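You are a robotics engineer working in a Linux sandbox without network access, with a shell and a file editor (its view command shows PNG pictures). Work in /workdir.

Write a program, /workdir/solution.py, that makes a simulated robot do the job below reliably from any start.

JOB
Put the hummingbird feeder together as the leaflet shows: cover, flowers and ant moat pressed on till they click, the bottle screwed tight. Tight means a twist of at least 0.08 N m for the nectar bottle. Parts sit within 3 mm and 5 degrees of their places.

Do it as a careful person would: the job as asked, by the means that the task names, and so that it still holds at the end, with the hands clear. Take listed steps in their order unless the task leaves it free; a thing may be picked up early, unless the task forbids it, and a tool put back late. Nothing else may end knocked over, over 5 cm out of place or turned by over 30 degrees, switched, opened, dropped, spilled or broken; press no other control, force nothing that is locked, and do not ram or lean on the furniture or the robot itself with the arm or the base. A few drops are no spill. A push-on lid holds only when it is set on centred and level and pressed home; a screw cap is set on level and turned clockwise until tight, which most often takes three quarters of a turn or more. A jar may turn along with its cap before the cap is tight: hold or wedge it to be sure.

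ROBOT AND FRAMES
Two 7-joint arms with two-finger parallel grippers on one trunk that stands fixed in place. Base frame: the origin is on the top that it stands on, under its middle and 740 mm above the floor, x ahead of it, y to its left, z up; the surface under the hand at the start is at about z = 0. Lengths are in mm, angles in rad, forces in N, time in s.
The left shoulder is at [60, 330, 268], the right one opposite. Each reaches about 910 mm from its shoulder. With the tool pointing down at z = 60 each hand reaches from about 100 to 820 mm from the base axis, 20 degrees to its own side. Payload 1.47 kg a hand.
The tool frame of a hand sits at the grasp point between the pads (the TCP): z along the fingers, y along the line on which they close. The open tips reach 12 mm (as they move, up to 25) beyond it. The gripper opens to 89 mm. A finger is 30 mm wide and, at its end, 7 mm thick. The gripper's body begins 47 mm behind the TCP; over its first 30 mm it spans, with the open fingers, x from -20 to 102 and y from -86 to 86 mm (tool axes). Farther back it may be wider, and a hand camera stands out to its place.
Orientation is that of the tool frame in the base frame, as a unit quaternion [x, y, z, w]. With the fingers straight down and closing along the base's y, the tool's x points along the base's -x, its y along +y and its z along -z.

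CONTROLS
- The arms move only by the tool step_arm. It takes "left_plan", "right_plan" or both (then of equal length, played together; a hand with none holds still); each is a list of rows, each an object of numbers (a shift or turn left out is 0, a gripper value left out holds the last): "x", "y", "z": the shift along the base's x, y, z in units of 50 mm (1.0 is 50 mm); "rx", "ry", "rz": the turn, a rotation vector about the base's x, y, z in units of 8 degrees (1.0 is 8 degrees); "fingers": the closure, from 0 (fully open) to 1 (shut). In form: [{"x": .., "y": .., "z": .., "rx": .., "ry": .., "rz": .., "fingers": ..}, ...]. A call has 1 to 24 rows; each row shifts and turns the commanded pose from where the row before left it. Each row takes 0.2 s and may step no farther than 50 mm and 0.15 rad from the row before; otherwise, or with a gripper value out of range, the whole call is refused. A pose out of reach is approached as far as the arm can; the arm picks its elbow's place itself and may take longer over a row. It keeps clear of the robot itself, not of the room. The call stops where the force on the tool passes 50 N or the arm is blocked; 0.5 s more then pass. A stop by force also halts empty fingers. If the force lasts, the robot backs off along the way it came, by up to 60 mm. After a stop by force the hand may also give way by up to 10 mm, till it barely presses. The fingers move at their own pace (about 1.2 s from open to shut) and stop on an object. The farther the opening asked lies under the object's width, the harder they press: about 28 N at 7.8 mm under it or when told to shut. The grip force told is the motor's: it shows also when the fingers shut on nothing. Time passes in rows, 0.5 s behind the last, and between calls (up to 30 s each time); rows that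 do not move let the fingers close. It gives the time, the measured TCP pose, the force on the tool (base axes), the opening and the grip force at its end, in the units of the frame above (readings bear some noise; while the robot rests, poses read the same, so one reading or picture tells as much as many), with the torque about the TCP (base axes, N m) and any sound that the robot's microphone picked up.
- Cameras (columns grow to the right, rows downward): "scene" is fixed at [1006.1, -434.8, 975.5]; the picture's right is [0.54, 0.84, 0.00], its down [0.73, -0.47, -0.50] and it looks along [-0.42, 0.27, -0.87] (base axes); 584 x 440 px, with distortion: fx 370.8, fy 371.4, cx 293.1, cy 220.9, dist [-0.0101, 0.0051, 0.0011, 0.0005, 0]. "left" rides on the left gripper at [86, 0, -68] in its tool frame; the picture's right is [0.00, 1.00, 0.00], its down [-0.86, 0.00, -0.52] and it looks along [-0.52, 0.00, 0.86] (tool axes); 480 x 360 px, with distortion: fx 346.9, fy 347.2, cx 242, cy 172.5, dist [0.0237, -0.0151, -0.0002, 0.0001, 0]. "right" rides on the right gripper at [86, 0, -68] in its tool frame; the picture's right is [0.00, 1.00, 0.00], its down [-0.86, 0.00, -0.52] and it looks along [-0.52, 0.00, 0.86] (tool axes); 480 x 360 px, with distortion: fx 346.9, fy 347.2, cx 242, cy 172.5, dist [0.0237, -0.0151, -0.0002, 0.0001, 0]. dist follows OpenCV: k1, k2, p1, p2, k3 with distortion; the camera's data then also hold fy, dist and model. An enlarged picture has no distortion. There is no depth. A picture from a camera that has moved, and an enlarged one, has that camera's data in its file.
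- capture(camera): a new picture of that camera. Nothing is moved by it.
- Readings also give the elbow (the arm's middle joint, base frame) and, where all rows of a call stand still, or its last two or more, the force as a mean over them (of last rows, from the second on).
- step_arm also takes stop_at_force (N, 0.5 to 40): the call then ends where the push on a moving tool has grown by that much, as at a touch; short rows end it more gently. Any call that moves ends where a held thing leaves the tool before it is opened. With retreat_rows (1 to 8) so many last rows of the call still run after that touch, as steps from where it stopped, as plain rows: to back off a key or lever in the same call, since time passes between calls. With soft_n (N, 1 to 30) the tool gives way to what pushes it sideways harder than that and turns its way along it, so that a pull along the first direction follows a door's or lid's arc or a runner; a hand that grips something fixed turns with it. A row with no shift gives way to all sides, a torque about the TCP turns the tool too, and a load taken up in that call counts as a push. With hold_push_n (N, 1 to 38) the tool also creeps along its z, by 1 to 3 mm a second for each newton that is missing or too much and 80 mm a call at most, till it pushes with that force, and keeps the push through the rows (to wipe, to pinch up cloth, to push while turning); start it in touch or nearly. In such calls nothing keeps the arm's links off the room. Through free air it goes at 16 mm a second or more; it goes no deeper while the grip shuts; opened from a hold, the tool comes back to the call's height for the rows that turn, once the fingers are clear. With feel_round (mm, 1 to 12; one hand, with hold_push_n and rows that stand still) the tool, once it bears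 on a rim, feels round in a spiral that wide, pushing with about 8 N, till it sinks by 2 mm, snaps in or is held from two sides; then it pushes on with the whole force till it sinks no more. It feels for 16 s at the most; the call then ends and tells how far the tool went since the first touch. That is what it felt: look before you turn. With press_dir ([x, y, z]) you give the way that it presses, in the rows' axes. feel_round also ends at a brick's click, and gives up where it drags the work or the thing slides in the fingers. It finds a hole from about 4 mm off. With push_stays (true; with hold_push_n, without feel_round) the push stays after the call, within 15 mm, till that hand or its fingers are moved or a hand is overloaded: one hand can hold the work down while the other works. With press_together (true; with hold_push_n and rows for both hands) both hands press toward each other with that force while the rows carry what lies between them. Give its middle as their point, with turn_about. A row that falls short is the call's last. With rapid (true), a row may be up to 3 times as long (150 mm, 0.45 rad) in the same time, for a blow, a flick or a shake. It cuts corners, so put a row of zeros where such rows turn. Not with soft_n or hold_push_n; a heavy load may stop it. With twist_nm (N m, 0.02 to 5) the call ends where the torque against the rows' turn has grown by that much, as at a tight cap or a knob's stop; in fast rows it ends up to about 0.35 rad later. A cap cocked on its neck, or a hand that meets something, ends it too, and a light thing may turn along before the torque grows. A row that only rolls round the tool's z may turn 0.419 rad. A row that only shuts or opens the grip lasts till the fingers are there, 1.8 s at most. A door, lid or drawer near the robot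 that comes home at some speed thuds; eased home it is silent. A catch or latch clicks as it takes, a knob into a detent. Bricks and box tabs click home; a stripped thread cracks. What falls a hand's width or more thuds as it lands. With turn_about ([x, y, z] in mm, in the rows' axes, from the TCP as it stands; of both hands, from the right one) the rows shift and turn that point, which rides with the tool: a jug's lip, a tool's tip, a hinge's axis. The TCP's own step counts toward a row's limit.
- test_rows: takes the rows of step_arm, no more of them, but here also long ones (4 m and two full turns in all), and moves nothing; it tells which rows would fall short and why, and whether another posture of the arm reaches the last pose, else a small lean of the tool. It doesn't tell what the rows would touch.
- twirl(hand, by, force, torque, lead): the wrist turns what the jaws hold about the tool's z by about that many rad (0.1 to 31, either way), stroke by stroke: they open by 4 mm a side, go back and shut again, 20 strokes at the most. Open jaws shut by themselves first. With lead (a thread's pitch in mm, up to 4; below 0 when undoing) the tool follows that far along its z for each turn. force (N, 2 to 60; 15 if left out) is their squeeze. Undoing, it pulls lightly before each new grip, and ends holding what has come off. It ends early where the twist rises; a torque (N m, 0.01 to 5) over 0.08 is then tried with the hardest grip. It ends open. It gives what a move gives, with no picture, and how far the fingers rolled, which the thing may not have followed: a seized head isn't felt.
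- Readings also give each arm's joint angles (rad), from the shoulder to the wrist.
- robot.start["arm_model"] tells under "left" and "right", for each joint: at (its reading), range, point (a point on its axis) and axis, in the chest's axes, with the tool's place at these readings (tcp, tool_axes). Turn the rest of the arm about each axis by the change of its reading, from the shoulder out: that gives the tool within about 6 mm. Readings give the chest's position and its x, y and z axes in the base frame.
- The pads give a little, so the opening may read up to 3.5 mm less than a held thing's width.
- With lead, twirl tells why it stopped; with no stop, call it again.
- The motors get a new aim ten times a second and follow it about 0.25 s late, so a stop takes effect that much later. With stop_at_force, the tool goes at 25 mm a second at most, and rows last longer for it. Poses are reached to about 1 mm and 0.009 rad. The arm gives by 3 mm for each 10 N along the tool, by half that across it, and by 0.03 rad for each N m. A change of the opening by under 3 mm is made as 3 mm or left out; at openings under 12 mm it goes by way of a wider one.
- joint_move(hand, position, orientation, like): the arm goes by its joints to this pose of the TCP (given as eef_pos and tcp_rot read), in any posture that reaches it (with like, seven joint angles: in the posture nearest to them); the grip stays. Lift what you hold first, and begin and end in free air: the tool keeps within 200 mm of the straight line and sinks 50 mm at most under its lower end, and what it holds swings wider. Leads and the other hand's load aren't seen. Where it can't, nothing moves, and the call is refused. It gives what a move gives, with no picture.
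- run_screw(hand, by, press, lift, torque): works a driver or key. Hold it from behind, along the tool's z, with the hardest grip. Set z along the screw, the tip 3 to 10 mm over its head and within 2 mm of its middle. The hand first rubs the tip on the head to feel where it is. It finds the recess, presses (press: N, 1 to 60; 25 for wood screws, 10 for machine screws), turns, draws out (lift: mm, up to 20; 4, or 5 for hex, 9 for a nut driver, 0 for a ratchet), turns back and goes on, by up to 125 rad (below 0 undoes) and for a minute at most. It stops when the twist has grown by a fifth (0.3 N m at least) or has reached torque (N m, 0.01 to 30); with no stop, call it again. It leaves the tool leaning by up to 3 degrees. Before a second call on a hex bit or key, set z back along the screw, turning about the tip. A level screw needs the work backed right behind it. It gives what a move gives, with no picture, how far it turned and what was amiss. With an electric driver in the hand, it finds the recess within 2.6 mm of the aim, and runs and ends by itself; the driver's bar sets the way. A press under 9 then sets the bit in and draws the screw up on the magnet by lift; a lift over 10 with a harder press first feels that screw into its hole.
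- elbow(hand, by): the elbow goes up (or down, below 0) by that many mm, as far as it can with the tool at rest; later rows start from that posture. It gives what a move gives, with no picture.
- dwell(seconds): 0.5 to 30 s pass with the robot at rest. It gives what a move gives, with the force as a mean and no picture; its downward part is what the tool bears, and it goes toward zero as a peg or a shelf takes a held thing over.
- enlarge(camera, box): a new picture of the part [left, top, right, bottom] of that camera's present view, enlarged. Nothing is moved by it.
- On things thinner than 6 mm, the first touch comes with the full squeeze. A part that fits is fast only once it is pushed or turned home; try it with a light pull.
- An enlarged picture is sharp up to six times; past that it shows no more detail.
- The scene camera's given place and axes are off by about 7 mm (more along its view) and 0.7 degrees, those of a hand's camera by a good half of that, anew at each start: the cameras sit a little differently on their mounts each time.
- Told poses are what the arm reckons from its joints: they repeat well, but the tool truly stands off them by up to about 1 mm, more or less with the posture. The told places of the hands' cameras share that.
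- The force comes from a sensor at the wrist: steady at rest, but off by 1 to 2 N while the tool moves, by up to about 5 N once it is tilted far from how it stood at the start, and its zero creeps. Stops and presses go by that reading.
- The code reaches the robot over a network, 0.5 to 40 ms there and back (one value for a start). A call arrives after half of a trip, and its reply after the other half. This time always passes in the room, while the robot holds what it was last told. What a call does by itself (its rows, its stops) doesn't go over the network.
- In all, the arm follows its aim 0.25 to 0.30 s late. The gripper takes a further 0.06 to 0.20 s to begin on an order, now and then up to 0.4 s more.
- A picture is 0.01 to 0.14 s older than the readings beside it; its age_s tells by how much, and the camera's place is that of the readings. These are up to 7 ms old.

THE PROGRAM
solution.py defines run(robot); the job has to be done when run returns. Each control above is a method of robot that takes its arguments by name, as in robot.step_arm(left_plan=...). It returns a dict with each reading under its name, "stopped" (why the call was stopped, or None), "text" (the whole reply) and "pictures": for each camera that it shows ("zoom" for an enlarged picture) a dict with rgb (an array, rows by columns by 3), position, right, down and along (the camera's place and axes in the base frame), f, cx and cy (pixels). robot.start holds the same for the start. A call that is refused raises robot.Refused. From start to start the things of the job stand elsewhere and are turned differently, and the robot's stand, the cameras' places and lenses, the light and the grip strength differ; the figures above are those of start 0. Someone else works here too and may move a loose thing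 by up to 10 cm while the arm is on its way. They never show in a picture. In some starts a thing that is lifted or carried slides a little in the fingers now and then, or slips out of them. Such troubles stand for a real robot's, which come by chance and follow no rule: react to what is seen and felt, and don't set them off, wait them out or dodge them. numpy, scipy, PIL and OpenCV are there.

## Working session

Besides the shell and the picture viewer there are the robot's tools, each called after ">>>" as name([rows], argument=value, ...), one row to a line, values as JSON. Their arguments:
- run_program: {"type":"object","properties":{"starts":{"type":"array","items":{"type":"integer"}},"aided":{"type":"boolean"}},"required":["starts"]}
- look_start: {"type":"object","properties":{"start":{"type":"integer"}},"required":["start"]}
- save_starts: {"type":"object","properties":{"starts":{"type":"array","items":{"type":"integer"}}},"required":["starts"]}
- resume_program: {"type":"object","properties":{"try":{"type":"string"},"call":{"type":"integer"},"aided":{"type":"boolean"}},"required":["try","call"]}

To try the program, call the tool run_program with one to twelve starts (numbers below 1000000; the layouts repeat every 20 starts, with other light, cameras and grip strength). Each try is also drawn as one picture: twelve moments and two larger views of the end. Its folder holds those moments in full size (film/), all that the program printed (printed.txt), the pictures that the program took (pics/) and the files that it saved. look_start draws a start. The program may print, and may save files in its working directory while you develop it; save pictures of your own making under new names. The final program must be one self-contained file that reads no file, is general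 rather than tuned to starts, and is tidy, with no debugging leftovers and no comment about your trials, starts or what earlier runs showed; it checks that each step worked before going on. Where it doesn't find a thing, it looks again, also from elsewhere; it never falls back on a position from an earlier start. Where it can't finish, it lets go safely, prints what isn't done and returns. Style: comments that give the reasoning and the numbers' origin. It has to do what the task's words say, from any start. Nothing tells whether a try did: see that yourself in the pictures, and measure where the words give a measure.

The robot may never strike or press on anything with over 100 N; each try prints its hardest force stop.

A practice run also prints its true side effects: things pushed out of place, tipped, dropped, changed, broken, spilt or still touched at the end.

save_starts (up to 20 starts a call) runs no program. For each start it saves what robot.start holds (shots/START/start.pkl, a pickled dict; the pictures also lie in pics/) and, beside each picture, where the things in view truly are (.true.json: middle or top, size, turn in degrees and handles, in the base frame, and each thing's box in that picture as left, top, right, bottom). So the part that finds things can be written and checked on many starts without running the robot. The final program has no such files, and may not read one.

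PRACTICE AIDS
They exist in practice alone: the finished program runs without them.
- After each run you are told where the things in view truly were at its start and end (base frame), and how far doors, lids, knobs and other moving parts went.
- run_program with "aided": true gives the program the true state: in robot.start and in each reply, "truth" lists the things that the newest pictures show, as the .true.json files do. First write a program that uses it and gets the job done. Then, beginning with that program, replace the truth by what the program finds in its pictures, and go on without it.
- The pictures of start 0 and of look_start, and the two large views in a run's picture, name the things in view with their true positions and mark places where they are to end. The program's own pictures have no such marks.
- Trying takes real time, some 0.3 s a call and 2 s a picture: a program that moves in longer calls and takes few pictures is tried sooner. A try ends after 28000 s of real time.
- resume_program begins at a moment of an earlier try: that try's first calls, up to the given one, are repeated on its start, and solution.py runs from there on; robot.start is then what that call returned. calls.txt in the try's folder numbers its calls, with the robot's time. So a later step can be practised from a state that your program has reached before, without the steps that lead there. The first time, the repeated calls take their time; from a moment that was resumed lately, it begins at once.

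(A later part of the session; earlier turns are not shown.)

```bash
cd /workdir; cat src/10_base.py src/20_arm.py src/30_view.py
```

```text
"""Assembles the hummingbird feeder in the leaflet's order: ring, cover, flowers, bottle, moat.

Lengths are mm and angles rad. A pose is a pair (position, 3x3 rotation) in the base frame.
"""
from dataclasses import dataclass, replace
from functools import cached_property

import cv2
import numpy as np
from scipy.spatial.transform import Rotation

X, Y, Z = np.eye(3)
HANDS = ('left', 'right')
DOWN = np.diag([-1.0, 1.0, -1.0])  # fingers down, closing along y, camera on the robot's side
OPEN = 89.0


class Failed(Exception):
    """A step did not work; it may be tried again."""


class NoWay(Failed):
    """No clear posture or path was found."""


def vec(*values):
    return np.array(values, float)


def unit(v):
    return v / (np.linalg.norm(v, axis=-1, keepdims=True) + 1e-12)


def length(v):
    return float(np.linalg.norm(v))


def turn(rotvec):
    return Rotation.from_rotvec(rotvec).as_matrix()


def turn_between(start, end):
    return Rotation.from_matrix(end @ start.T).as_rotvec()


def heading(angle):
    return vec(np.cos(angle), np.sin(angle), 0)


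def azimuth(v):
    return float(np.arctan2(v[1], v[0]))


def angle_between(a, b):
    return float(np.arccos(np.clip(unit(a) @ unit(b), -1, 1)))


def swing(a, b):
    """The smallest rotation that takes direction a to direction b."""
    axis = np.cross(a, b)
    if length(axis) < 1e-9:
        axis = np.cross(a, X if abs(a[0]) < 0.9 else Y)
    return turn(unit(axis) * angle_between(a, b))


def around(count, start=0.0):
    return start + np.arange(count) * 2 * np.pi / count


def compose(a, b):
    return a[0] + a[1] @ b[0], a[1] @ b[1]


def invert(a):
    return -a[1].T @ a[0], a[1].T


def shifted(pose, by):
    return pose[0] + by, pose[1]


def best_of(fits):
    return max(fits, key=lambda each: each[1])


def tip_reach(width):
    """How far the finger tips stand beyond the TCP: they swing on 55 mm links, from 12 mm
    when open to 25 mm when nearly shut."""
    return np.sqrt(55.0 ** 2 - (width / 2 - 9.0) ** 2) - 30.0


# ---------------------------------------------------------------- arm model and path planning

# The chain of robot.start["arm_model"] with all joints turned back to zero: joints 1, 3, 5, 7
# turn about their link's z, the others about y. The left arm counts the z joints backward.
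SHOULDER = {'left': vec(60, 330, 268), 'right': vec(60, -330, 268)}
SENSE = {'left': vec(-1, 1, -1, 1, -1, 1, -1), 'right': np.ones(7)}
LINKS = np.array([[0, 0, 0], [0, 0, 0], [0, 0, 293], [52.5, 0, 0], [-77.5, 0, 342.5], [0, 0, 0],
                  [-76, 0, 97]])
FLANGE_TO_TCP = 149.8
# The joints' ranges less 0.1 rad. Joint 4 also stays bent: the arm does not stretch fully.
JOINT_LOW = vec(-2.95, -1.92, -2.95, 0.73, -2.95, -1.56, -2.95)
JOINT_HIGH = vec(2.95, 1.96, 2.95, 3.06, 2.95, 3.0, 2.95)
ELBOW_SWINGS = (0, 0.5, -0.5, 1.0, -1.0, 1.5, -1.5)

# Balls that fill the left arm's outline as the scene camera shows it: link, x, y, z, radius.
# The right arm is its mirror image.
ARM_BALLS = np.array([
    (0, 0, 0, -240, 62), (0, 0, 0, -170, 50), (0, 0, 0, -115, 50), (0, 0, 0, -60, 50),
    (0, 0, 10, 0, 55), (1, 0, -80, 0, 56), (1, 0, -76, 65, 53), (1, 0, -55, 125, 50),
    (1, 0, 0, 150, 48), (2, 0, 0, -90, 48), (2, 25, 0, -45, 48), (2, 52, -10, 0, 54),
    (3, 0, 76, 0, 54), (3, -35, 70, 45, 51), (3, -70, 55, 95, 47), (3, -77, 0, 115, 46),
    (3, -77, 0, 170, 43), (4, 0, 0, -120, 43), (4, 0, 45, -70, 40), (4, 0, 58, 0, 47),
    (5, 0, -20, 0, 47), (5, -76, 0, -5, 49), (5, -76, 0, 45, 47), (5, -76, 0, 90, 45)], float)
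ARM_LINK = ARM_BALLS[:, 0].astype(int)
# The robot's camera mast on the base origin: foot, bracket, backward-leaning tube and head.
MAST_BALLS = np.array(
    [(0, 0, 20, 50), (0, 0, 60, 44), (30, 0, 100, 34), (-30, 0, 100, 36), (-80, 0, 100, 36),
     (-130, 0, 800, 85)] + [(-10 - 0.254 * h, 0, 110 + h, 26) for h in range(0, 640, 35)], float)
NO_BALLS = np.zeros((0, 4))


def hand_balls(width):
    """Balls (x, y, z, radius) that fill the gripper and its camera, in the tool frame."""
    tip, half = tip_reach(width), width / 2
    balls = [(45, 0, -105, 16), (66, 0, -90, 14), (86, 0, -73, 23)]
    for side in (-1, 1):
        balls += [(0, 14 * side, -122, 40), (0, 18 * side, -84, 38),
                  (0, side * (38 + half * 0.6), tip - 70, 20), (0, side * (half + 20), tip - 46, 17)]
        for x in (-11.5, 0, 11.5):
            balls += [(x, side * (half + 3.5), tip - up, 3.7) for up in (3.7, 12, 22)]
        balls += [(0, side * (half + 7), tip - up, 8) for up in (16, 28)]
    return np.array(balls, float)


def chain(hand, joints):
    """Origins and rotations of the seven links for a batch of joint vectors."""
    joints = np.atleast_2d(joints) * SENSE[hand]
    at = np.tile(SHOULDER[hand], (len(joints), 1))
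    rot = np.tile(np.eye(3), (len(joints), 1, 1))
    origins, rotations = [], []
    for i in range(7):
        at = at + rot @ LINKS[i]
        c, s = np.cos(joints[:, i, None]), np.sin(joints[:, i, None])
        x, y, z = rot[..., 0], rot[..., 1], rot[..., 2]
        rot = np.stack([c * x - s * z, y, s * x + c * z] if i % 2 else
                       [c * x + s * y, c * y - s * x, z], -1)
        origins.append(at)
        rotations.append(rot)
    return np.stack(origins, 1), np.stack(rotations, 1)


def tool_of(origins, rotations):
    return origins[:, 6] + rotations[:, 6, :, 2] * FLANGE_TO_TCP, rotations[:, 6] * vec(-1, -1, 1)


def tool_at(hand, joints):
    position, rotation = tool_of(*chain(hand, joints))
    return position[0], rotation[0]


def arm_centres(hand, origins, rotations):
    offsets = ARM_BALLS[:, 1:4] * vec(1, np.sign(SHOULDER[hand][1]), 1)
    return origins[:, ARM_LINK] + np.einsum('nmij,mj->nmi', rotations[:, ARM_LINK], offsets)


def placed(balls, positions, rotations):
    return positions[:, None] + np.einsum('nij,mj->nmi', rotations, balls[:, :3])


def robot_balls(hand, joints, width):
    links = chain(hand, joints)
    gripper = hand_balls(width)
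    return np.vstack([np.c_[arm_centres(hand, *links)[0], ARM_BALLS[:, 4]],
                      np.c_[placed(gripper, *tool_of(*links))[0], gripper[:, 3]]])


def first_postures(hand, positions, rotations, swings, flips):
    """Closed-form postures that ignore the wrist's 76 mm offset; Newton steps finish them."""
    wrist = positions - rotations[:, :, 2] * (FLANGE_TO_TCP + 97) - SHOULDER[hand]
    far = np.clip(np.linalg.norm(wrist, axis=1), 170, 620)
    bend = 0.4 + np.arccos((far ** 2 - 297.7 ** 2 - 351.2 ** 2) / (2 * 297.7 * 351.2))
    out = 52.5 - 77.5 * np.cos(bend) + 342.5 * np.sin(bend)
    vx, vy = out * np.cos(swings), out * np.sin(swings)
    vz = 293 + 77.5 * np.sin(bend) + 342.5 * np.cos(bend)
    lean = np.arccos(np.clip(wrist[:, 2] / np.hypot(vx, vz), -0.95, 0.95)) - np.arctan2(vx, vz)
    joints = np.zeros((len(wrist), 7))
    joints[:, 0] = (np.arctan2(wrist[:, 1], wrist[:, 0])
                    - np.arctan2(vy, np.cos(lean) * vx + np.sin(lean) * vz))
    joints[:, 1], joints[:, 2], joints[:, 3] = lean, swings, bend
    rest = chain(hand, joints * SENSE[hand])[1][:, 3].transpose(0, 2, 1) @ (rotations * vec(-1, -1, 1))
    joints[:, 4] = np.arctan2(flips * rest[:, 1, 2], flips * rest[:, 0, 2])
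    joints[:, 5] = flips * np.arccos(np.clip(rest[:, 2, 2], -1, 1))
    joints[:, 6] = np.arctan2(flips * rest[:, 2, 1], -flips * rest[:, 2, 0])
    return joints * SENSE[hand]


def solve_joints(hand, positions, rotations, joints):
    """Damped Newton steps with joint 3, the elbow's swing, held. Also says which rows arrived."""
    joints, moving = joints.copy(), [0, 1, 3, 4, 5, 6]
    arrived, todo = np.zeros(len(joints), bool), np.arange(len(joints))
    for _ in range(25):
        origins, links = chain(hand, joints[todo])
        at, rot = tool_of(origins, links)
        error = np.c_[(positions[todo] - at) / 300, 0.5 * np.cross(rot, rotations[todo], axis=1).sum(2)]
        done = (np.abs(error).max(1) < 2e-4) & ((rot * rotations[todo]).sum((1, 2)) > 2.9)
        arrived[todo[done]] = True
        axes = np.stack([links[:, i, :, 2 - i % 2] * SENSE[hand][i] for i in moving], 1)
        slope = np.concatenate([np.cross(axes, at[:, None] - origins[:, moving]) / 300, axes], 2)
        step = np.linalg.solve(slope @ slope.transpose(0, 2, 1) + 1e-3 * np.eye(6),
                               slope @ error[..., None])[..., 0]
        step *= np.minimum(1, 0.4 / (np.abs(step).max(1, keepdims=True) + 1e-9))
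        todo, step = todo[~done], step[~done]
        if not len(todo):
            break
        joints[np.ix_(todo, moving)] += step
    joints = (joints + np.pi) % (2 * np.pi) - np.pi
    return joints, arrived & (joints > JOINT_LOW).all(1) & (joints < JOINT_HIGH).all(1)


def ball_gaps(centres, radii, others):
    """Least gap of each row of balls to a fixed set of balls."""
    squares = ((centres ** 2).sum(-1)[..., None] - 2 * centres @ others[:, :3].T
               + (others[:, :3] ** 2).sum(-1))
    return ((np.sqrt(np.maximum(squares, 0)) - others[:, 3]).min(-1) - radii).min(-1)


class Space:
    """What one arm must keep clear of, with its present opening and load.

    Things on the table are upright columns (x, y, radius, top). Walls are not measured: the arm
    stays inside a fence drawn round the places that are known to be free."""

    FENCE_WAYS = np.array([heading(a) for a in around(16)])

    def __init__(self, hand, width, columns, fixed, free_discs, load=NO_BALLS):
        self.hand, self.columns, self.fixed = hand, columns, fixed
        self.gripper = np.vstack([hand_balls(width), load])
        self.fence = (free_discs[:, :2] @ self.FENCE_WAYS[:, :2].T + free_discs[:, 2:]).max(0)

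    def room_gaps(self, centres, radii):
        gaps = np.minimum(centres[..., 2], (self.fence - centres @ self.FENCE_WAYS.T).min(-1)) - radii
        for tall in (False, True):
            columns = self.columns[(self.columns[:, 3] > 70) == tall].astype('f4')
            low = centres[..., 2] - radii < columns[:, 3].max(initial=-99) + 40
            if len(columns) and low.any():
                at = centres[low].astype('f4')
                beside = np.hypot(at[:, :1] - columns[:, 0], at[:, 1:2] - columns[:, 1]) - columns[:, 2]
                above = at[:, 2:] - columns[:, 3]
                near = np.where((beside > 0) & (above > 0), np.hypot(beside, above),
                                np.maximum(beside, above)).min(1)
                gaps[low] = np.minimum(gaps[low], near - np.broadcast_to(radii, low.shape)[low])
        return gaps.min(-1)

    def tool_gaps(self, positions, rotations):
        centres, radii = placed(self.gripper, positions, rotations), self.gripper[:, 3]
        return np.minimum(self.room_gaps(centres, radii), ball_gaps(centres, radii, self.fixed) - 8)

    def arm_gaps(self, joints):
        """The links' gap to the room and to the robot itself, less 8 mm for the rough model."""
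        links = chain(self.hand, joints)
        centres, radii = arm_centres(self.hand, *links), ARM_BALLS[:, 4]
        gaps = np.minimum(self.room_gaps(centres[:, ARM_LINK > 1], radii[ARM_LINK > 1]),
                          ball_gaps(centres[:, ARM_LINK > 0], radii[ARM_LINK > 0], self.fixed))
        outer = np.concatenate([centres[:, ARM_LINK > 3], placed(self.gripper, *tool_of(*links))], 1)
        sizes = np.r_[radii[ARM_LINK > 3], self.gripper[:, 3]]
        for pick, own in ((slice(None), ARM_LINK < 2), (slice(-len(self.gripper), None), ARM_LINK == 3)):
            apart = np.linalg.norm(outer[:, pick, None] - centres[:, None, own], axis=-1) - radii[own]
            gaps = np.minimum(gaps, (apart.min(-1) - sizes[pick]).min(-1))
        return gaps - 8

    def gaps(self, joints):
        return np.minimum(self.arm_gaps(joints), self.tool_gaps(*tool_of(*chain(self.hand, joints))))

    def postures(self, ways, now=None, least_gap=0.0):
        """For ways (equally long lists of poses, gone through in straight lines) the cost and the
        first joint vector of the best posture of each; the cost is infinite where none is clear.
        The cost favours room to spare, a raised elbow, joints off their ends and little travel."""
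        positions = np.array([[pose[0] for pose in way] for way in ways])
        rotations = np.array([[pose[1] for pose in way] for way in ways])
        count, stops = positions.shape[:2]
        costs, best = np.full(count, np.inf), np.zeros((count, 7))
        room = self.tool_gaps(positions.reshape(-1, 3), rotations.reshape(-1, 3, 3)).reshape(count, stops)
        wrists = positions - rotations[..., 2] * (FLANGE_TO_TCP + 97) - SHOULDER[self.hand]
        usable = (room.min(1) >= least_gap) & (np.linalg.norm(wrists, axis=-1).max(1) < 720)
        way, swings, flips = (grid.ravel() for grid in np.meshgrid(np.flatnonzero(usable), ELBOW_SWINGS,
                                                                  (1.0, -1.0), indexing='ij'))
        if not len(way):
            return costs, best
        first = joints = first_postures(self.hand, positions[way, 0], rotations[way, 0], swings, flips)
        cost = 0.5 * swings ** 2 + 0.6 * (flips < 0) + 0.12 * np.clip(8 - room[way].min(1), 0, None)
        for stop in range(stops):
            reached, good = solve_joints(self.hand, positions[way, stop], rotations[way, stop], joints)
            if stop:
                good &= np.abs(reached - joints).max(1) < 1.0
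            way, cost, joints = way[good], cost[good], reached[good]
            first = first[good] if stop else joints
            if not len(way):
                return costs, best
            gaps = self.arm_gaps(joints)
            spare = np.minimum(joints - JOINT_LOW, JOINT_HIGH - joints).min(1)
            strain = 0.05 * np.clip(25 - gaps, 0, None) + 4 * np.clip(0.25 - spare, 0, None)
            cost = cost + np.where(gaps > 0, strain / stops, np.inf)
        if now is not None:
            travel = np.abs(first - now)
            cost = cost + 0.2 * travel.max(1) + 0.05 * travel.sum(1)
        for i in np.argsort(-cost):
            costs[way[i]], best[way[i]] = cost[i], first[i]
        return costs, best

    def path(self, start, goal, trail, spare, search):
        """Joint vectors whose straight joint-space legs are clear by spare mm, or None. It tries
        the direct way, ways over the top and back along the trail; with search set, any way."""
        at_ends = self.gaps(np.array([start, goal]))

        def free_share(a, b):
            steps = np.linspace(a, b, int(np.abs(b - a) @ vec(30, 30, 20, 20, 12, 12, 6)) + 3)
            # Right beside an end that itself has less to spare, less will do.
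            wanted = np.minimum.reduce([np.full(len(steps), float(spare))] + [
                gap - 3 + 20 * np.abs(steps - end).max(1) for gap, end in zip(at_ends, (start, goal))])
            for i in range(0, len(steps), 20):
                clear = self.gaps(steps[i:i + 20]) >= wanted[i:i + 20]
                if not clear.all():
                    return max(i + clear.argmin() - 1, 0) / (len(steps) - 1)
            return 1.0

        def raised(joints, by):
            at, rotation = tool_at(self.hand, joints)
            higher, good = solve_joints(self.hand, (at + by * Z)[None], rotation[None], joints[None])
            return list(higher[good])

        def shortened(nodes):
            legs, i = [], 0
            while i < len(nodes) - 1:
                i = next((j for j in range(len(nodes) - 1, i, -1)
                          if free_share(nodes[i], nodes[j]) == 1), None)
                if i is None:
                    return None
                legs.append(nodes[i])
            return legs

        if search:
            nodes = grown_path(start, goal, free_share)
            return nodes and shortened(nodes)
        for by, back in ((40, []), (110, []), (220, []), (110, trail[::-1])):
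            legs = shortened([start] + raised(start, by) + back + raised((start + goal) / 2, by)
                             + raised(goal, by) + [goal])
            if legs:
                return legs
        return None


def grown_path(start, goal, free_share):
    """Grows a tree from each end, one toward random postures and the other after it, till they
    meet. free_share(a, b) tells how much of the way from a to b is clear."""
    random = np.random.default_rng(0)
    low = np.maximum(np.minimum(start, goal) - 0.9, JOINT_LOW)
    high = np.minimum(np.maximum(start, goal) + 0.9, JOINT_HIGH)
    trees = [[start]], [[goal]]  # each node is kept as the whole branch that leads to it

    def grow(tree, aim, most):
        branch = min(tree, key=lambda each: length(each[-1] - aim))
        step = (aim - branch[-1]) * min(1, most / (length(aim - branch[-1]) + 1e-9))
        share = free_share(branch[-1], branch[-1] + step)
        if share == 1 or share * length(step) > 0.05:
            tree.append(branch + [branch[-1] + share * step])
        return tree[-1][-1]

    for round_ in range(300):
        leader, follower = trees[round_ % 2], trees[1 - round_ % 2]
        aim = random.uniform(low, high)
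        if round_ % 6 > 1:  # mostly plain postures, with the elbow up and the fingers down
            aim[[2, 4, 5]] = 0, 0, np.clip(np.pi - aim[1] - aim[3], JOINT_LOW[5], JOINT_HIGH[5])
        reached = grow(leader, aim, 0.8)
        if length(grow(follower, reached, np.inf) - reached) < 1e-6:
            return trees[0][-1] + trees[1][-1][-2::-1]
    return None


# ---------------------------------------------------------------- pictures

# A hand camera's nominal place and axes (right, down, along) in its tool frame.
CAMERA_MOUNT = vec(86.6, 0, -67.5), turn(-0.5437 * Y) @ turn(np.pi / 2 * Z)
NO_CORRECTION = np.zeros(3), np.eye(3)


def told_pose(picture):
    axes = np.c_[picture['right'], picture['down'], picture['along']]
    return np.array(picture['position'], float), Rotation.from_matrix(axes).as_matrix()


def outline_of(pixels):
    """Indices of the convex hull's corners, clockwise on the screen."""
    return cv2.convexHull(pixels.astype('f4'), returnPoints=False)[:, 0]


def fill(mask, pixels):
    cv2.fillConvexPoly(mask, np.round(np.clip(pixels[outline_of(pixels)], -3e4, 3e4)).astype('i4'), 1)


class View:
    """One picture of a hand's camera, freed of distortion, with the robot as it stood."""

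    def __init__(self, picture, hand, correction, balls, mount, width):
        self.hand, self.balls, self.width = hand, balls, width
        self.far = np.inf  # the distance of what it was taken for; nothing behind that can hide it
        self.told = told_pose(picture)
        self.tool = compose(self.told, invert(mount))
        self.at, self.axes = compose(self.told, correction)
        self.focal = vec(picture['f'], picture.get('fy', picture['f']))
        self.middle = vec(picture['cx'], picture['cy'])
        self.rgb = np.asarray(picture['rgb'], 'u1')
        self.size = np.array(self.rgb.shape[1::-1])
        if np.any(picture.get('dist', 0)):
            maps = cv2.initUndistortRectifyMap(self.lens(), np.array(picture['dist'], float), None,
                                               self.lens(), tuple(self.size), cv2.CV_32FC1)
            self.rgb = cv2.remap(self.rgb, *maps, cv2.INTER_CUBIC, borderMode=cv2.BORDER_REPLICATE)

    def lens(self):
        return np.vstack([np.c_[np.diag(self.focal), self.middle], Z])

    def depth(self, points):
        return (points - self.at) @ self.axes[:, 2]

    def project(self, points):
        local = (points - self.at) @ self.axes
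        return local[..., :2] / np.maximum(local[..., 2:], 5) * self.focal + self.middle

    def rays(self, pixels):
        flat = (np.asarray(pixels) - self.middle) / self.focal
        return np.concatenate([flat, np.ones(flat.shape[:-1] + (1,))], -1) @ self.axes.T

    def ground(self, pixels, height):
        rays = self.rays(pixels)
        return self.at + rays * (height - self.at[2]) / np.minimum(rays[..., 2:], -0.02)

    def pixels_per_mm(self, point):
        return self.focal[0] / max(self.depth(point), 20)

    def sample(self, image, pixels):
        pixels = pixels.astype('f4')
        return cv2.remap(image, pixels[..., 0], pixels[..., 1], cv2.INTER_LINEAR, borderMode=cv2.BORDER_REPLICATE)

    def shows(self, points, margin=3):
        """Whether points lie in the picture and off the robot."""
        pixels = self.project(points)
        inside = ((pixels >= margin) & (pixels < self.size - 1 - margin)).all(-1)
        column, row = np.moveaxis(np.where(inside[..., None], np.round(pixels), 0).astype(int), -1, 0)
        return inside & (self.robot_mask[row, column] == 0)

    @cached_property
    def robot_mask(self):
        """Where the robot may be. The camera's own fingers are drawn exactly, the rest as balls."""
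        mask = np.zeros(self.rgb.shape[:2], 'u1')
        for piece in fingers_shape(self.width).pieces:
            fill(mask, self.project(self.tool[0] + piece @ self.tool[1].T))
        grow = 2 * int(0.7 * self.pixels_per_mm(self.tool[0])) + 3
        mask = cv2.dilate(mask, np.ones((grow, grow), 'u1'))
        balls = [MAST_BALLS] + [self.balls[hand][:8 if hand == self.hand else None] for hand in HANDS]
        for *centre, radius in np.vstack(balls):
            if radius + 10 < self.depth(centre) < self.far + radius / 2:
                ring = circle(radius, 0, 12) @ swing(Z, centre - self.at).T
                fill(mask, self.project(centre + ring))
        return mask

    @cached_property
    def logs(self):
        """Log colours, in which a colour cast is a mere offset. The 12 tames the grain in the dark."""
        return np.log(cv2.GaussianBlur(self.rgb.astype('f4'), (0, 0), 0.8) + 12)

    @cached_property
    def tints(self):
        """Magenta against green, and green against blue, both zero on the grey that prevails."""
        red, green, blue = np.moveaxis(self.logs, -1, 0)
        tints = np.dstack([red + blue - 2 * green, green - blue])
        grey = (np.abs(tints) < (0.2, 0.35)).all(-1) & (green > np.log(60))
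        return tints - (np.median(tints[grey], axis=0) if grey.sum() > 500 else 0)

    def colour(self, name):
        """How much each pixel looks like a colour, from 0 to 1. The divisors are what the palest,
        gleaming spots of a thing of that colour still reach."""
        magenta, yellow = np.moveaxis(self.tints, -1, 0)
        light = self.logs.max(-1)
        dark = np.percentile(light, 80) - light
        return np.clip({
            'dark': lambda: dark / 3,
            'red': lambda: magenta / 0.6,
            'yellow': lambda: (np.minimum(-magenta, yellow) - 0.1) / 0.45,
            'pink': lambda: magenta / 0.12 * (magenta < 0.7) * (yellow > -0.2) * (dark < 1),
            'wood': lambda: (magenta + 2 * yellow - 0.1) / 0.3 * (magenta < 0.1),
            'grey': lambda: (np.abs(magenta) < 0.12) * (np.abs(yellow) < 0.2) * 1.0,
        }[name](), 0, 1).astype('f4')

    def hide(self, shape, pose, margin=1.5, before=None):
        """Takes what a thing covers out of the picture: all of it, or its pieces before a point."""
        for piece in shape.screens:
            points = pose[0] + piece @ pose[1].T
            middle = points.mean(0)
            if self.depth(middle) > 20 and (before is None or (
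                    points[:, 2].max() > before[2] and (middle - before)[:2] @ (self.at - before)[:2] > 0)):
                fill(self.robot_mask, self.project(points + margin * unit(points - middle)))
```

```bash
cd /workdir; cat src/32_shapes.py src/33_kinds.py src/34_fit.py
```

```text
# ---------------------------------------------------------------- the parts' shapes

def circle(radius, z, count=48):
    angles = around(count)
    return np.c_[radius * np.cos(angles), radius * np.sin(angles), np.full(count, float(z))]


def lathe(profile, count=48):
    """The corner points of a convex body of revolution, from (radius, height) pairs."""
    return np.vstack([circle(radius, z, count) for radius, z in profile])


def slab(half_width, y_range, end, corner):
    """A finger's plate: 45 mm long up to its end, where the corners are rounded."""
    rim = [(half_width - corner * (1 - np.cos(a)), end - corner * (1 - np.sin(a)))
           for a in np.linspace(0, np.pi / 2, 4)] + [(half_width, end - 45)]
    return np.array([(side * x, y, z) for x, z in rim for side in (-1, 1) for y in y_range])


def plank(start, end):
    """A length of the drying board, which is 70 mm wide and 12 mm thick."""
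    return np.array([(x, y, z) for x in (start, end) for y in (-35, 35) for z in (0, 12)], float)


def hoop(inner, outer, low, high):
    """A ring as 24 convex lengths."""
    corners = np.stack([circle(radius, z, 24) for radius in (inner, outer) for z in (low, high)], 1)
    return list(np.concatenate([corners, np.roll(corners, 1, 0)], 1))


class Shape:
    """A thing as convex pieces, in a frame at its foot with z up as it sits in the feeder.

    Holes are dark discs that face up, each with the pieces that can hide it. Stripes are thin red
    circles. Wires take room, but hardly show. Screens are what is opaque of an open thing."""

    def __init__(self, colour, pieces, holes=(), stripes=(), wires=(), screens=()):
        self.colour, self.pieces, self.holes, self.stripes = colour, pieces, holes, stripes
        self.solids = pieces + list(wires)
        self.screens = screens or self.solids
        self.points = np.vstack(self.solids)
        self.centre = Z * (self.points[:, 2].min() + self.points[:, 2].max()) / 2
        self.size = 2 * np.linalg.norm(self.points - self.centre, axis=1).max()

    def middle(self, pose):
        return pose[0] + pose[1] @ self.centre

    def lowest(self, pose):
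        return float(pose[0][2] + (self.points @ pose[1][2]).min())

    def standing(self, rotation, at, floor=0.0):
        """The pose with this rotation whose middle is over a place and that touches the floor."""
        pose = at - rotation @ self.centre, rotation
        return shifted(pose, (floor - self.lowest(pose)) * Z)

    def columns(self, pose):
        """Upright columns (x, y, radius, top) that hold the shape: a row of them for each piece."""
        columns = []
        for piece in self.solids:
            points = pose[0] + piece @ pose[1].T
            middle, (long, wide), angle = cv2.minAreaRect(points[:, :2].astype('f4'))
            along = heading(np.radians(angle + 90 * (wide > long)))[:2]
            half, radius = abs(long - wide) / 2, min(long, wide) / 2
            columns += [(*(middle + along * step), radius, points[:, 2].max())
                        for step in np.linspace(-half, half, 1 + round(4 * half / max(radius, 4)))]
        return np.array(columns)

    @cached_property
    def balls(self):
        """Small balls spread over the outline, to stand for the thing while it is carried."""
        radius, chosen = 1 + self.size / 30, [self.points[0]]
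        apart = np.linalg.norm(self.points - chosen[0], axis=1)
        while apart.max() > 4.5 * radius:
            chosen.append(self.points[apart.argmax()])
            apart = np.minimum(apart, np.linalg.norm(self.points - chosen[-1], axis=1))
        chosen = np.array(chosen)
        return np.c_[chosen - radius * unit(chosen - self.centre), np.full(len(chosen), radius)]


def fingers_shape(width):
    """Both fingers in the tool frame: rubber pad, steel plate and the block behind it."""
    tip, half = tip_reach(width), width / 2
    return Shape('dark', [piece * vec(1, side, 1) for side in (-1, 1) for piece in (
        slab(14.6, (half, half + 1.9), tip - 0.7, 2.6), slab(15.8, (half + 1.9, half + 7), tip + 0.3, 3.3),
        slab(7.1, (half + 7, half + 14.4), tip - 9.2, 2))])


# All sizes were measured by fitting these shapes to close-ups from many sides.
PORTS = [42.9 * heading(a) for a in around(4)]
PETALS = [8.4 * heading(a) for a in around(5)]
BASIN = Shape('red', [lathe([(49, 0), (64.3, 14), (64.3, 18.4)]), lathe([(58.85, 18), (58.85, 38.4)])])
RING = Shape('dark', [lathe([(87.6, 9.2), (90, 11.5), (90, 15.9), (87.6, 18.2)], 72),
                      lathe([(64.5, 0), (64.5, 11)])],
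             screens=hoop(83, 90, 9.5, 18) + hoop(60, 64.5, 0, 11))
COVER = Shape('red', [lathe([(63.05, 0), (63.05, 13)]), lathe([(19, 13), (19, 30)], 24)]
              + [port + lathe([(9.5, 13), (9.5, 24)], 16) for port in PORTS],
              holes=[(circle(13.95, 28.55), ())] + [(port + circle(4.8, 22.9, 24), (1,)) for port in PORTS])
FLOWER = Shape('yellow', [lathe([(3.9, 0), (4.65, 1), (4.65, 9)], 16),
                          lathe([(7.25, 11), (7.25, 21.3), (5, 24.7)], 20)]
               + [petal + lathe([(7.05, 9.1), (7.05, 11.1)], 24) for petal in PETALS],
               holes=[(circle(1.78, 24.7, 16), ())])
BOTTLE = Shape('pink', [lathe([(13.75, 0), (13.75, 20)], 24),
                        lathe([(13.75, 20), (27, 40), (27, 101), (20, 106.5)]),
                        lathe([(20, 106.5), (20, 118.8), (19, 120)], 32)],
               stripes=[circle(27.1, z) for z in (55.2, 70.2, 85.2)])
MOAT = Shape('red', [lathe([(23.9, 0), (23.9, 15.8)]), lathe([(26.95, 15.8), (26.95, 35.9)])],
             wires=[lathe([(10, 36), (10, 50), (4, 56)], 12)])
SOCKETS = np.array([x * X for x in (-46, 16, 78, 140)])
BOARD = Shape('wood', [plank(-172.5, 172.5), plank(-172.5, -156), plank(156, 172.5),
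                       lathe([(9, 12), (9, 55)], 16) - 129 * X]
              + [socket + lathe([(11, 12), (11, 24)], 16) for socket in SOCKETS],
              holes=[(socket + circle(4.8, 23, 16), ()) for socket in SOCKETS])


# ---------------------------------------------------------------- what is known of each kind of part

@dataclass(eq=False)
class Grip:
    """A way to hold a part: tool poses in the part's frame that differ by a turn about its axis."""
    poses: list
    width: float  # what the jaws read on the part
    opening: float  # to come and go with
    cost: float
    seats: bool = True  # whether the part can be put into the feeder so


def side_grips(width, opening, low, tilts, radius=0.0, deeper=0.0, cost=0.0, seats=True):
    """Jaws that close square to the part's axis, at a radius from it, with the fingers' lowest
    corner at height low. A tilt above zero leans the fingers so that the camera is underneath."""
    grips = []
    for tilt in tilts:
        along = np.sin(tilt) * X - np.cos(tilt) * Z
        # The more the fingers lean, the nearer to the axis their lowest corner has to come.
        short = max(15 * (1 - abs(tilt) / 0.7), -4)
        tips = vec(np.sign(tilt) * (15 * np.cos(tilt) - short), radius, low + 15 * abs(np.sin(tilt)))
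        pose = tips + (deeper - tip_reach(width)) * along, np.c_[np.cross(Y, along), Y, along]
        poses = [compose((np.zeros(3), turn(yaw * Z)), pose) for yaw in around(24)]
        grips.append(Grip(poses, width, opening, cost + 1.5 * abs(tilt), seats))
    return grips


def petal_grips():
    """Jaws across a flower's two side petals. They pass outside all of it, so the fingers may come
    from any side of that line: straight down on it as it lies, or aslant to turn it over."""
    grips = []
    for angle, cost in ((1.53, 0.0), (0.72, 1.0), (2.16, 1.0)):
        along = vec(-np.sin(angle), 0, -np.cos(angle))
        at = vec(2.6, 0, 10.1) + (5 - tip_reach(29.3)) * along
        grips += [Grip([(at, np.c_[np.cross(side, along), side, along])], 29.3, 41, cost, False) for side in (Y, -Y)]
    return grips


def rough_grips(tilt):
    """Jaws round all of a flower that lies at a tilt, at any heading: to get it out of a corner."""
    table = invert(FLOWER.standing(leaning(tilt, [0])[0], np.zeros(3)))
    return [replace(grip, poses=[compose(table, pose) for pose in grip.poses])
            for grip in side_grips(28, 41, 2.5, [0] + both_ways(0.45), cost=4, seats=False)]


def leaning(tilt, yaws):
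    """Rotations that tip a part over by tilt, its x axis upward, toward each of the yaws."""
    return [turn(yaw * Z) @ turn(-tilt * Y) for yaw in yaws]


def both_ways(*tilts):
    return [side * tilt for tilt in tilts for side in (1, -1)]


@dataclass(eq=False)
class Kind:
    name: str
    shape: Shape
    pattern: list  # how it looks from above, as bands for TopView.places
    rests: list  # for each way in which it can lie, its rotations at several yaws
    grips: list = ()
    lay: tuple = (0.0,)  # the tilts at which it is handier than as it lay, the best first
    back: float = 55.0  # how far the fingers draw back to be clear of it
    seat: float = 0.0  # the height of its foot in the finished feeder
    entry: float = 0.0  # how far above its seat it first meets the feeder
    loose: float = 0.0  # how far above its seat it stops till it is pressed or screwed
    tamp: tuple = ()  # the opening and the height at which the finger tips can bear on its top
    snags: list = ()  # columns on it that the fingers must miss
    half: float = 0.0  # half the length of its pattern's middle line
    tries: int = 3  # how many of the best-covering yaws are worth a fit
    enough: float = 0.55  # the share of its contour that shows that it is there


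UPRIGHT = [[np.eye(3)]]
DISC = [('red', 0, 55, 1), ('red', 70, 82, -1)]
KINDS = {kind.name: kind for kind in (
    # Seen from above, only the dark hole in its middle tells the cover from the basin.
    Kind('basin', BASIN, DISC + [('dark', 0, 11, -0.3)], UPRIGHT,
         side_grips(5.5, 22, 23, [0] + both_ways(0.35, 0.6), radius=57.5)),
    Kind('ring', RING, [('dark', 80, 91, 1), ('dark', 100, 112, -1), ('dark', 20, 50, -1)], UPRIGHT,
         side_grips(8, 19, 7, [0] + both_ways(0.35, 0.6), radius=86.5), seat=18.4, entry=20,
         snags=[(*r * heading(a)[:2], 3, 16) for a in around(6) for r in (68, 74, 80)]),
    Kind('cover', COVER, DISC, [leaning(0, around(24)[:6])],
         side_grips(38.8, 50, 15, [0] + both_ways(0.4, 0.7, 1.0)), seat=30, entry=8.5, loose=2.3,
         tamp=(26, 30), tries=6, snags=[(*port[:2], 9.5, 24) for port in PORTS]),
    # A flower stands on its stem, or lies on two petals and its stem (41 degrees) or bud (124).
    Kind('flower', FLOWER, [('yellow', 0, 11, 1), ('yellow', 20, 30, -0.7)],
         [leaning(0, around(15)[:3]), leaning(0.72, around(16)), leaning(2.16, around(16))],
         side_grips(13.8, 25, 13.2, [0] + both_ways(0.25, 0.5, 0.75))
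         + side_grips(13.8, 21, 16, [0] + both_ways(0.5), cost=1)
         + petal_grips() + rough_grips(0.72) + rough_grips(2.16),
         lay=(0, 0.9), seat=45, entry=9, loose=1.5, tamp=(0, 24.7)),
    # The bottle goes in only with the camera on the neck's side, where it sees neck and boss.
    Kind('bottle', BOTTLE, [('pink', 0, 22, 1), ('pink', 36, 46, -1)], [leaning(np.pi / 2, around(20))],
         side_grips(53.6, 72, 52, (0.8, 1.05), deeper=10)
         + side_grips(53.6, 72, 52, both_ways(np.pi / 2, 1.2, 1.95, 2.3), deeper=10, seats=False),
         lay=(), back=85, seat=44.5, entry=15.5, loose=8.5, half=25, tries=5, enough=0.5),
    Kind('moat', MOAT, [('red', 0, 24, 1), ('red', 36, 48, -1)], UPRIGHT + [leaning(np.pi / 2, around(12))],
         side_grips(54.5, 70, 17, [0] + both_ways(0.4, 0.8)), seat=152, entry=12.5, loose=3, tamp=(44, 35.9)),
    Kind('board', BOARD, [('wood', 0, 32, 1), ('wood', 42, 56, -1)], UPRIGHT, half=137, enough=0.4),
)}


# ---------------------------------------------------------------- fitting shapes to pictures

def edge_normals(corners):
    along = unit(np.roll(corners, -1, 0) - corners)
    return along[:, ::-1] * (1, -1)


def outside_by(corners, pixels):
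    """How many pixels each point lies outside a convex outline; below zero inside."""
    normals = edge_normals(corners)
    return (pixels @ normals.T - (corners * normals).sum(1)).max(1)


def contour(shape, pose, view, spacing):
    """Points on the lines that the shape shows from this camera, about spacing pixels apart.

    Returns their places in the shape's frame, the lines' normals in the picture (pointing off the
    shape's colour), and each one's kind: 0 outline, 1 hole, 2 stripe."""
    camera = (view.at - pose[0]) @ pose[1]

    def traced(points, step):
        pixels = view.project(pose[0] + points @ pose[1].T)
        hull = outline_of(pixels)
        corners, ends = pixels[hull], np.c_[points, pixels][np.r_[hull, hull[0]]]
        run = np.r_[0, np.cumsum(np.linalg.norm(np.diff(ends[:, 3:], axis=0), axis=1) + 1e-6)]
        stops = np.interp(np.arange(step / 2, run[-1] + step / 2, step), run, np.arange(len(run)))
        side = np.minimum(stops.astype(int), len(hull) - 1)
        samples = ends[side] + (ends[side + 1] - ends[side]) * (stops - side)[:, None]
        return corners, samples[:, :3], samples[:, 3:], edge_normals(corners)[side]

    found = []

    def keep(trace, wanted, sign, kind):
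        found.append(np.c_[trace[1], sign * trace[3], np.full(len(trace[1]), kind)][wanted])

    def clear_of(trace, others):
        return np.all([outside_by(other[0], trace[2]) > 0.5 for other in others] + [trace[2][:, 0] < 1e9], 0)

    pieces = [traced(piece, spacing) for piece in shape.pieces]
    for trace in pieces:
        keep(trace, clear_of(trace, [other for other in pieces if other is not trace]), 1, 0)
    for points, hiders in shape.holes:
        if unit(camera - points[0])[2] > 0.2:
            trace = traced(points, spacing / 3)
            keep(trace, clear_of(trace, [pieces[i] for i in hiders]), -1, 1)
    for points in shape.stripes:
        trace = traced(points, spacing)
        keep(trace, (unit(trace[1] * (1, 1, 0)) * unit(camera - trace[1])).sum(1) > 0.25, 1, 2)
    found = np.vstack(found)
    return found[:, :3], found[:, 3:5], found[:, 5]


def matches(shape, pose, view, reach, colour):
    """Looks up to reach mm to both sides of the shape's contour for the picture's own lines.

    Returns the contour points that the picture can show, for each the normal of the plane through
    the camera and the line that was found, and how clear that line is, from 0 to 1."""
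    scale = view.pixels_per_mm(pose[0] + pose[1] @ shape.centre)
    local, normals, kinds = contour(shape, pose, view, np.clip(shape.size * scale / 45, 2, 8))
    points = pose[0] + local @ pose[1].T
    shown = view.shows(points)
    if shown.sum() < 8:
        return np.zeros((0, 3)), np.zeros((0, 3)), np.zeros(0)
    local, normals, kinds, pixels = local[shown], normals[shown], kinds[shown], view.project(points[shown])
    half = int(max(reach * scale, 2)) + 1
    steps = np.arange(-half - 4, half + 5)
    across = pixels[:, None] + steps[:, None] * normals[:, None]
    logs, tint = view.sample(view.logs, across), view.sample(colour, across)
    middle = np.arange(4, len(steps) - 4)
    # An edge is a change of colour; it counts fully where the part's own colour ends there.
    linear = np.exp(logs / 2)
    change = np.linalg.norm(linear[:, middle + 1] - linear[:, middle - 1], axis=-1)
    fall = logs[:, middle - 3] - logs[:, middle + 3]
    if shape.colour == 'dark':
        ending = np.clip(-2 * fall.min(-1), 0, 1)  # a ratio, which also holds in deep shade
    else:
        ending = np.maximum(tint[:, middle - 3] - tint[:, middle + 3], (kinds[:, None] == 1) * fall.max(-1)).clip(0, 1)
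    clear = np.tanh(change / 0.8) * (0.15 + 0.85 * np.tanh(ending / 0.4))
    # A stripe is a narrow dip in the green.
    dip = np.clip(np.minimum(logs[:, middle - 4, 1], logs[:, middle + 4, 1]) - logs[:, middle, 1], 0, None)
    change = np.where(kinds[:, None] == 2, dip, change)
    clear = np.where(kinds[:, None] == 2, np.tanh(dip / 0.2), clear)
    padded = np.pad(change, ((0, 0), (1, 1)), constant_values=np.inf)
    peaks = (change >= padded[:, :-2]) & (change >= padded[:, 2:])
    best = np.argmax(peaks * clear * np.exp(-0.5 * (steps[middle] / half) ** 2), 1).clip(1, len(middle) - 2)
    each = np.arange(len(best))
    before, top, after = (change[each, best + i] for i in (-1, 0, 1))
    offset = steps[middle][best] + np.clip((after - before) / (2 * (2 * top - before - after) + 1e-6), -1, 1)
    hits = pixels + offset[:, None] * normals
    planes = unit(np.cross(view.rays(hits), view.rays(hits + normals[:, ::-1] * (1, -1))))
    return local, planes, (peaks * clear)[each, best]


def fit(shape, pose, views, slack, reaches=(8, 5, 3, 2, 1.2), frame=np.eye(3)):
    """Moves a shape from a first guess till its contour lies on the lines in the views.

    slack: how far the guess may be off, as three shifts and three turns in the axes of frame.
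    Returns the pose and the share of the contour that the worst of the views bears out."""
    colours = [view.colour(shape.colour) for view in views]
    (start, first_rotation), rotation = pose, pose[1]
    centre = first = start + rotation @ shape.centre
    hold = np.kron(np.eye(2), frame.T) / np.array(slack, float)[:, None]
    for reach in reaches:
        found = [matches(shape, (centre - rotation @ shape.centre, rotation), view, reach, colour)
                 for view, colour in zip(views, colours)]
        local, planes, clear = (np.concatenate(column) for column in zip(*found))
        which = np.repeat(np.arange(len(views)), [len(each[0]) for each in found])
        cameras = np.array([view.at for view in views])[which]
        pixel = np.array([1 / view.pixels_per_mm(centre) for view in views])[which]
        for narrowing in (0.6, 0.3, 0.2, 0.2):
            arms = (local - shape.centre) @ rotation.T
            misses = (planes * (centre + arms - cameras)).sum(1)
            spread = np.maximum(reach * narrowing, 0.7 * pixel)
            # Neighbouring points share their errors, so together they weigh as about 30 would.
            weights = clear / (1 + (misses / spread) ** 2) ** 2 / spread ** 2 * 30 * len(views) / max(len(local), 30)
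            slopes = np.c_[planes, np.cross(arms, planes)]
            moved = hold @ np.r_[centre - first, turn_between(first_rotation, rotation)]
            step = np.linalg.solve(slopes.T * weights @ slopes + hold.T @ hold,
                                   -slopes.T @ (weights * misses) - hold.T @ moved)
            centre, rotation = centre + step[:3], turn(step[3:]) @ rotation
    borne = np.minimum(clear / 0.5, 1) * (np.abs(misses) < 0.35 + shape.size / 300 + pixel)
    share = min(borne[which == i].sum() / max((which == i).sum(), 25) for i in range(len(views)))
    return (centre - rotation @ shape.centre, rotation), float(share)
```

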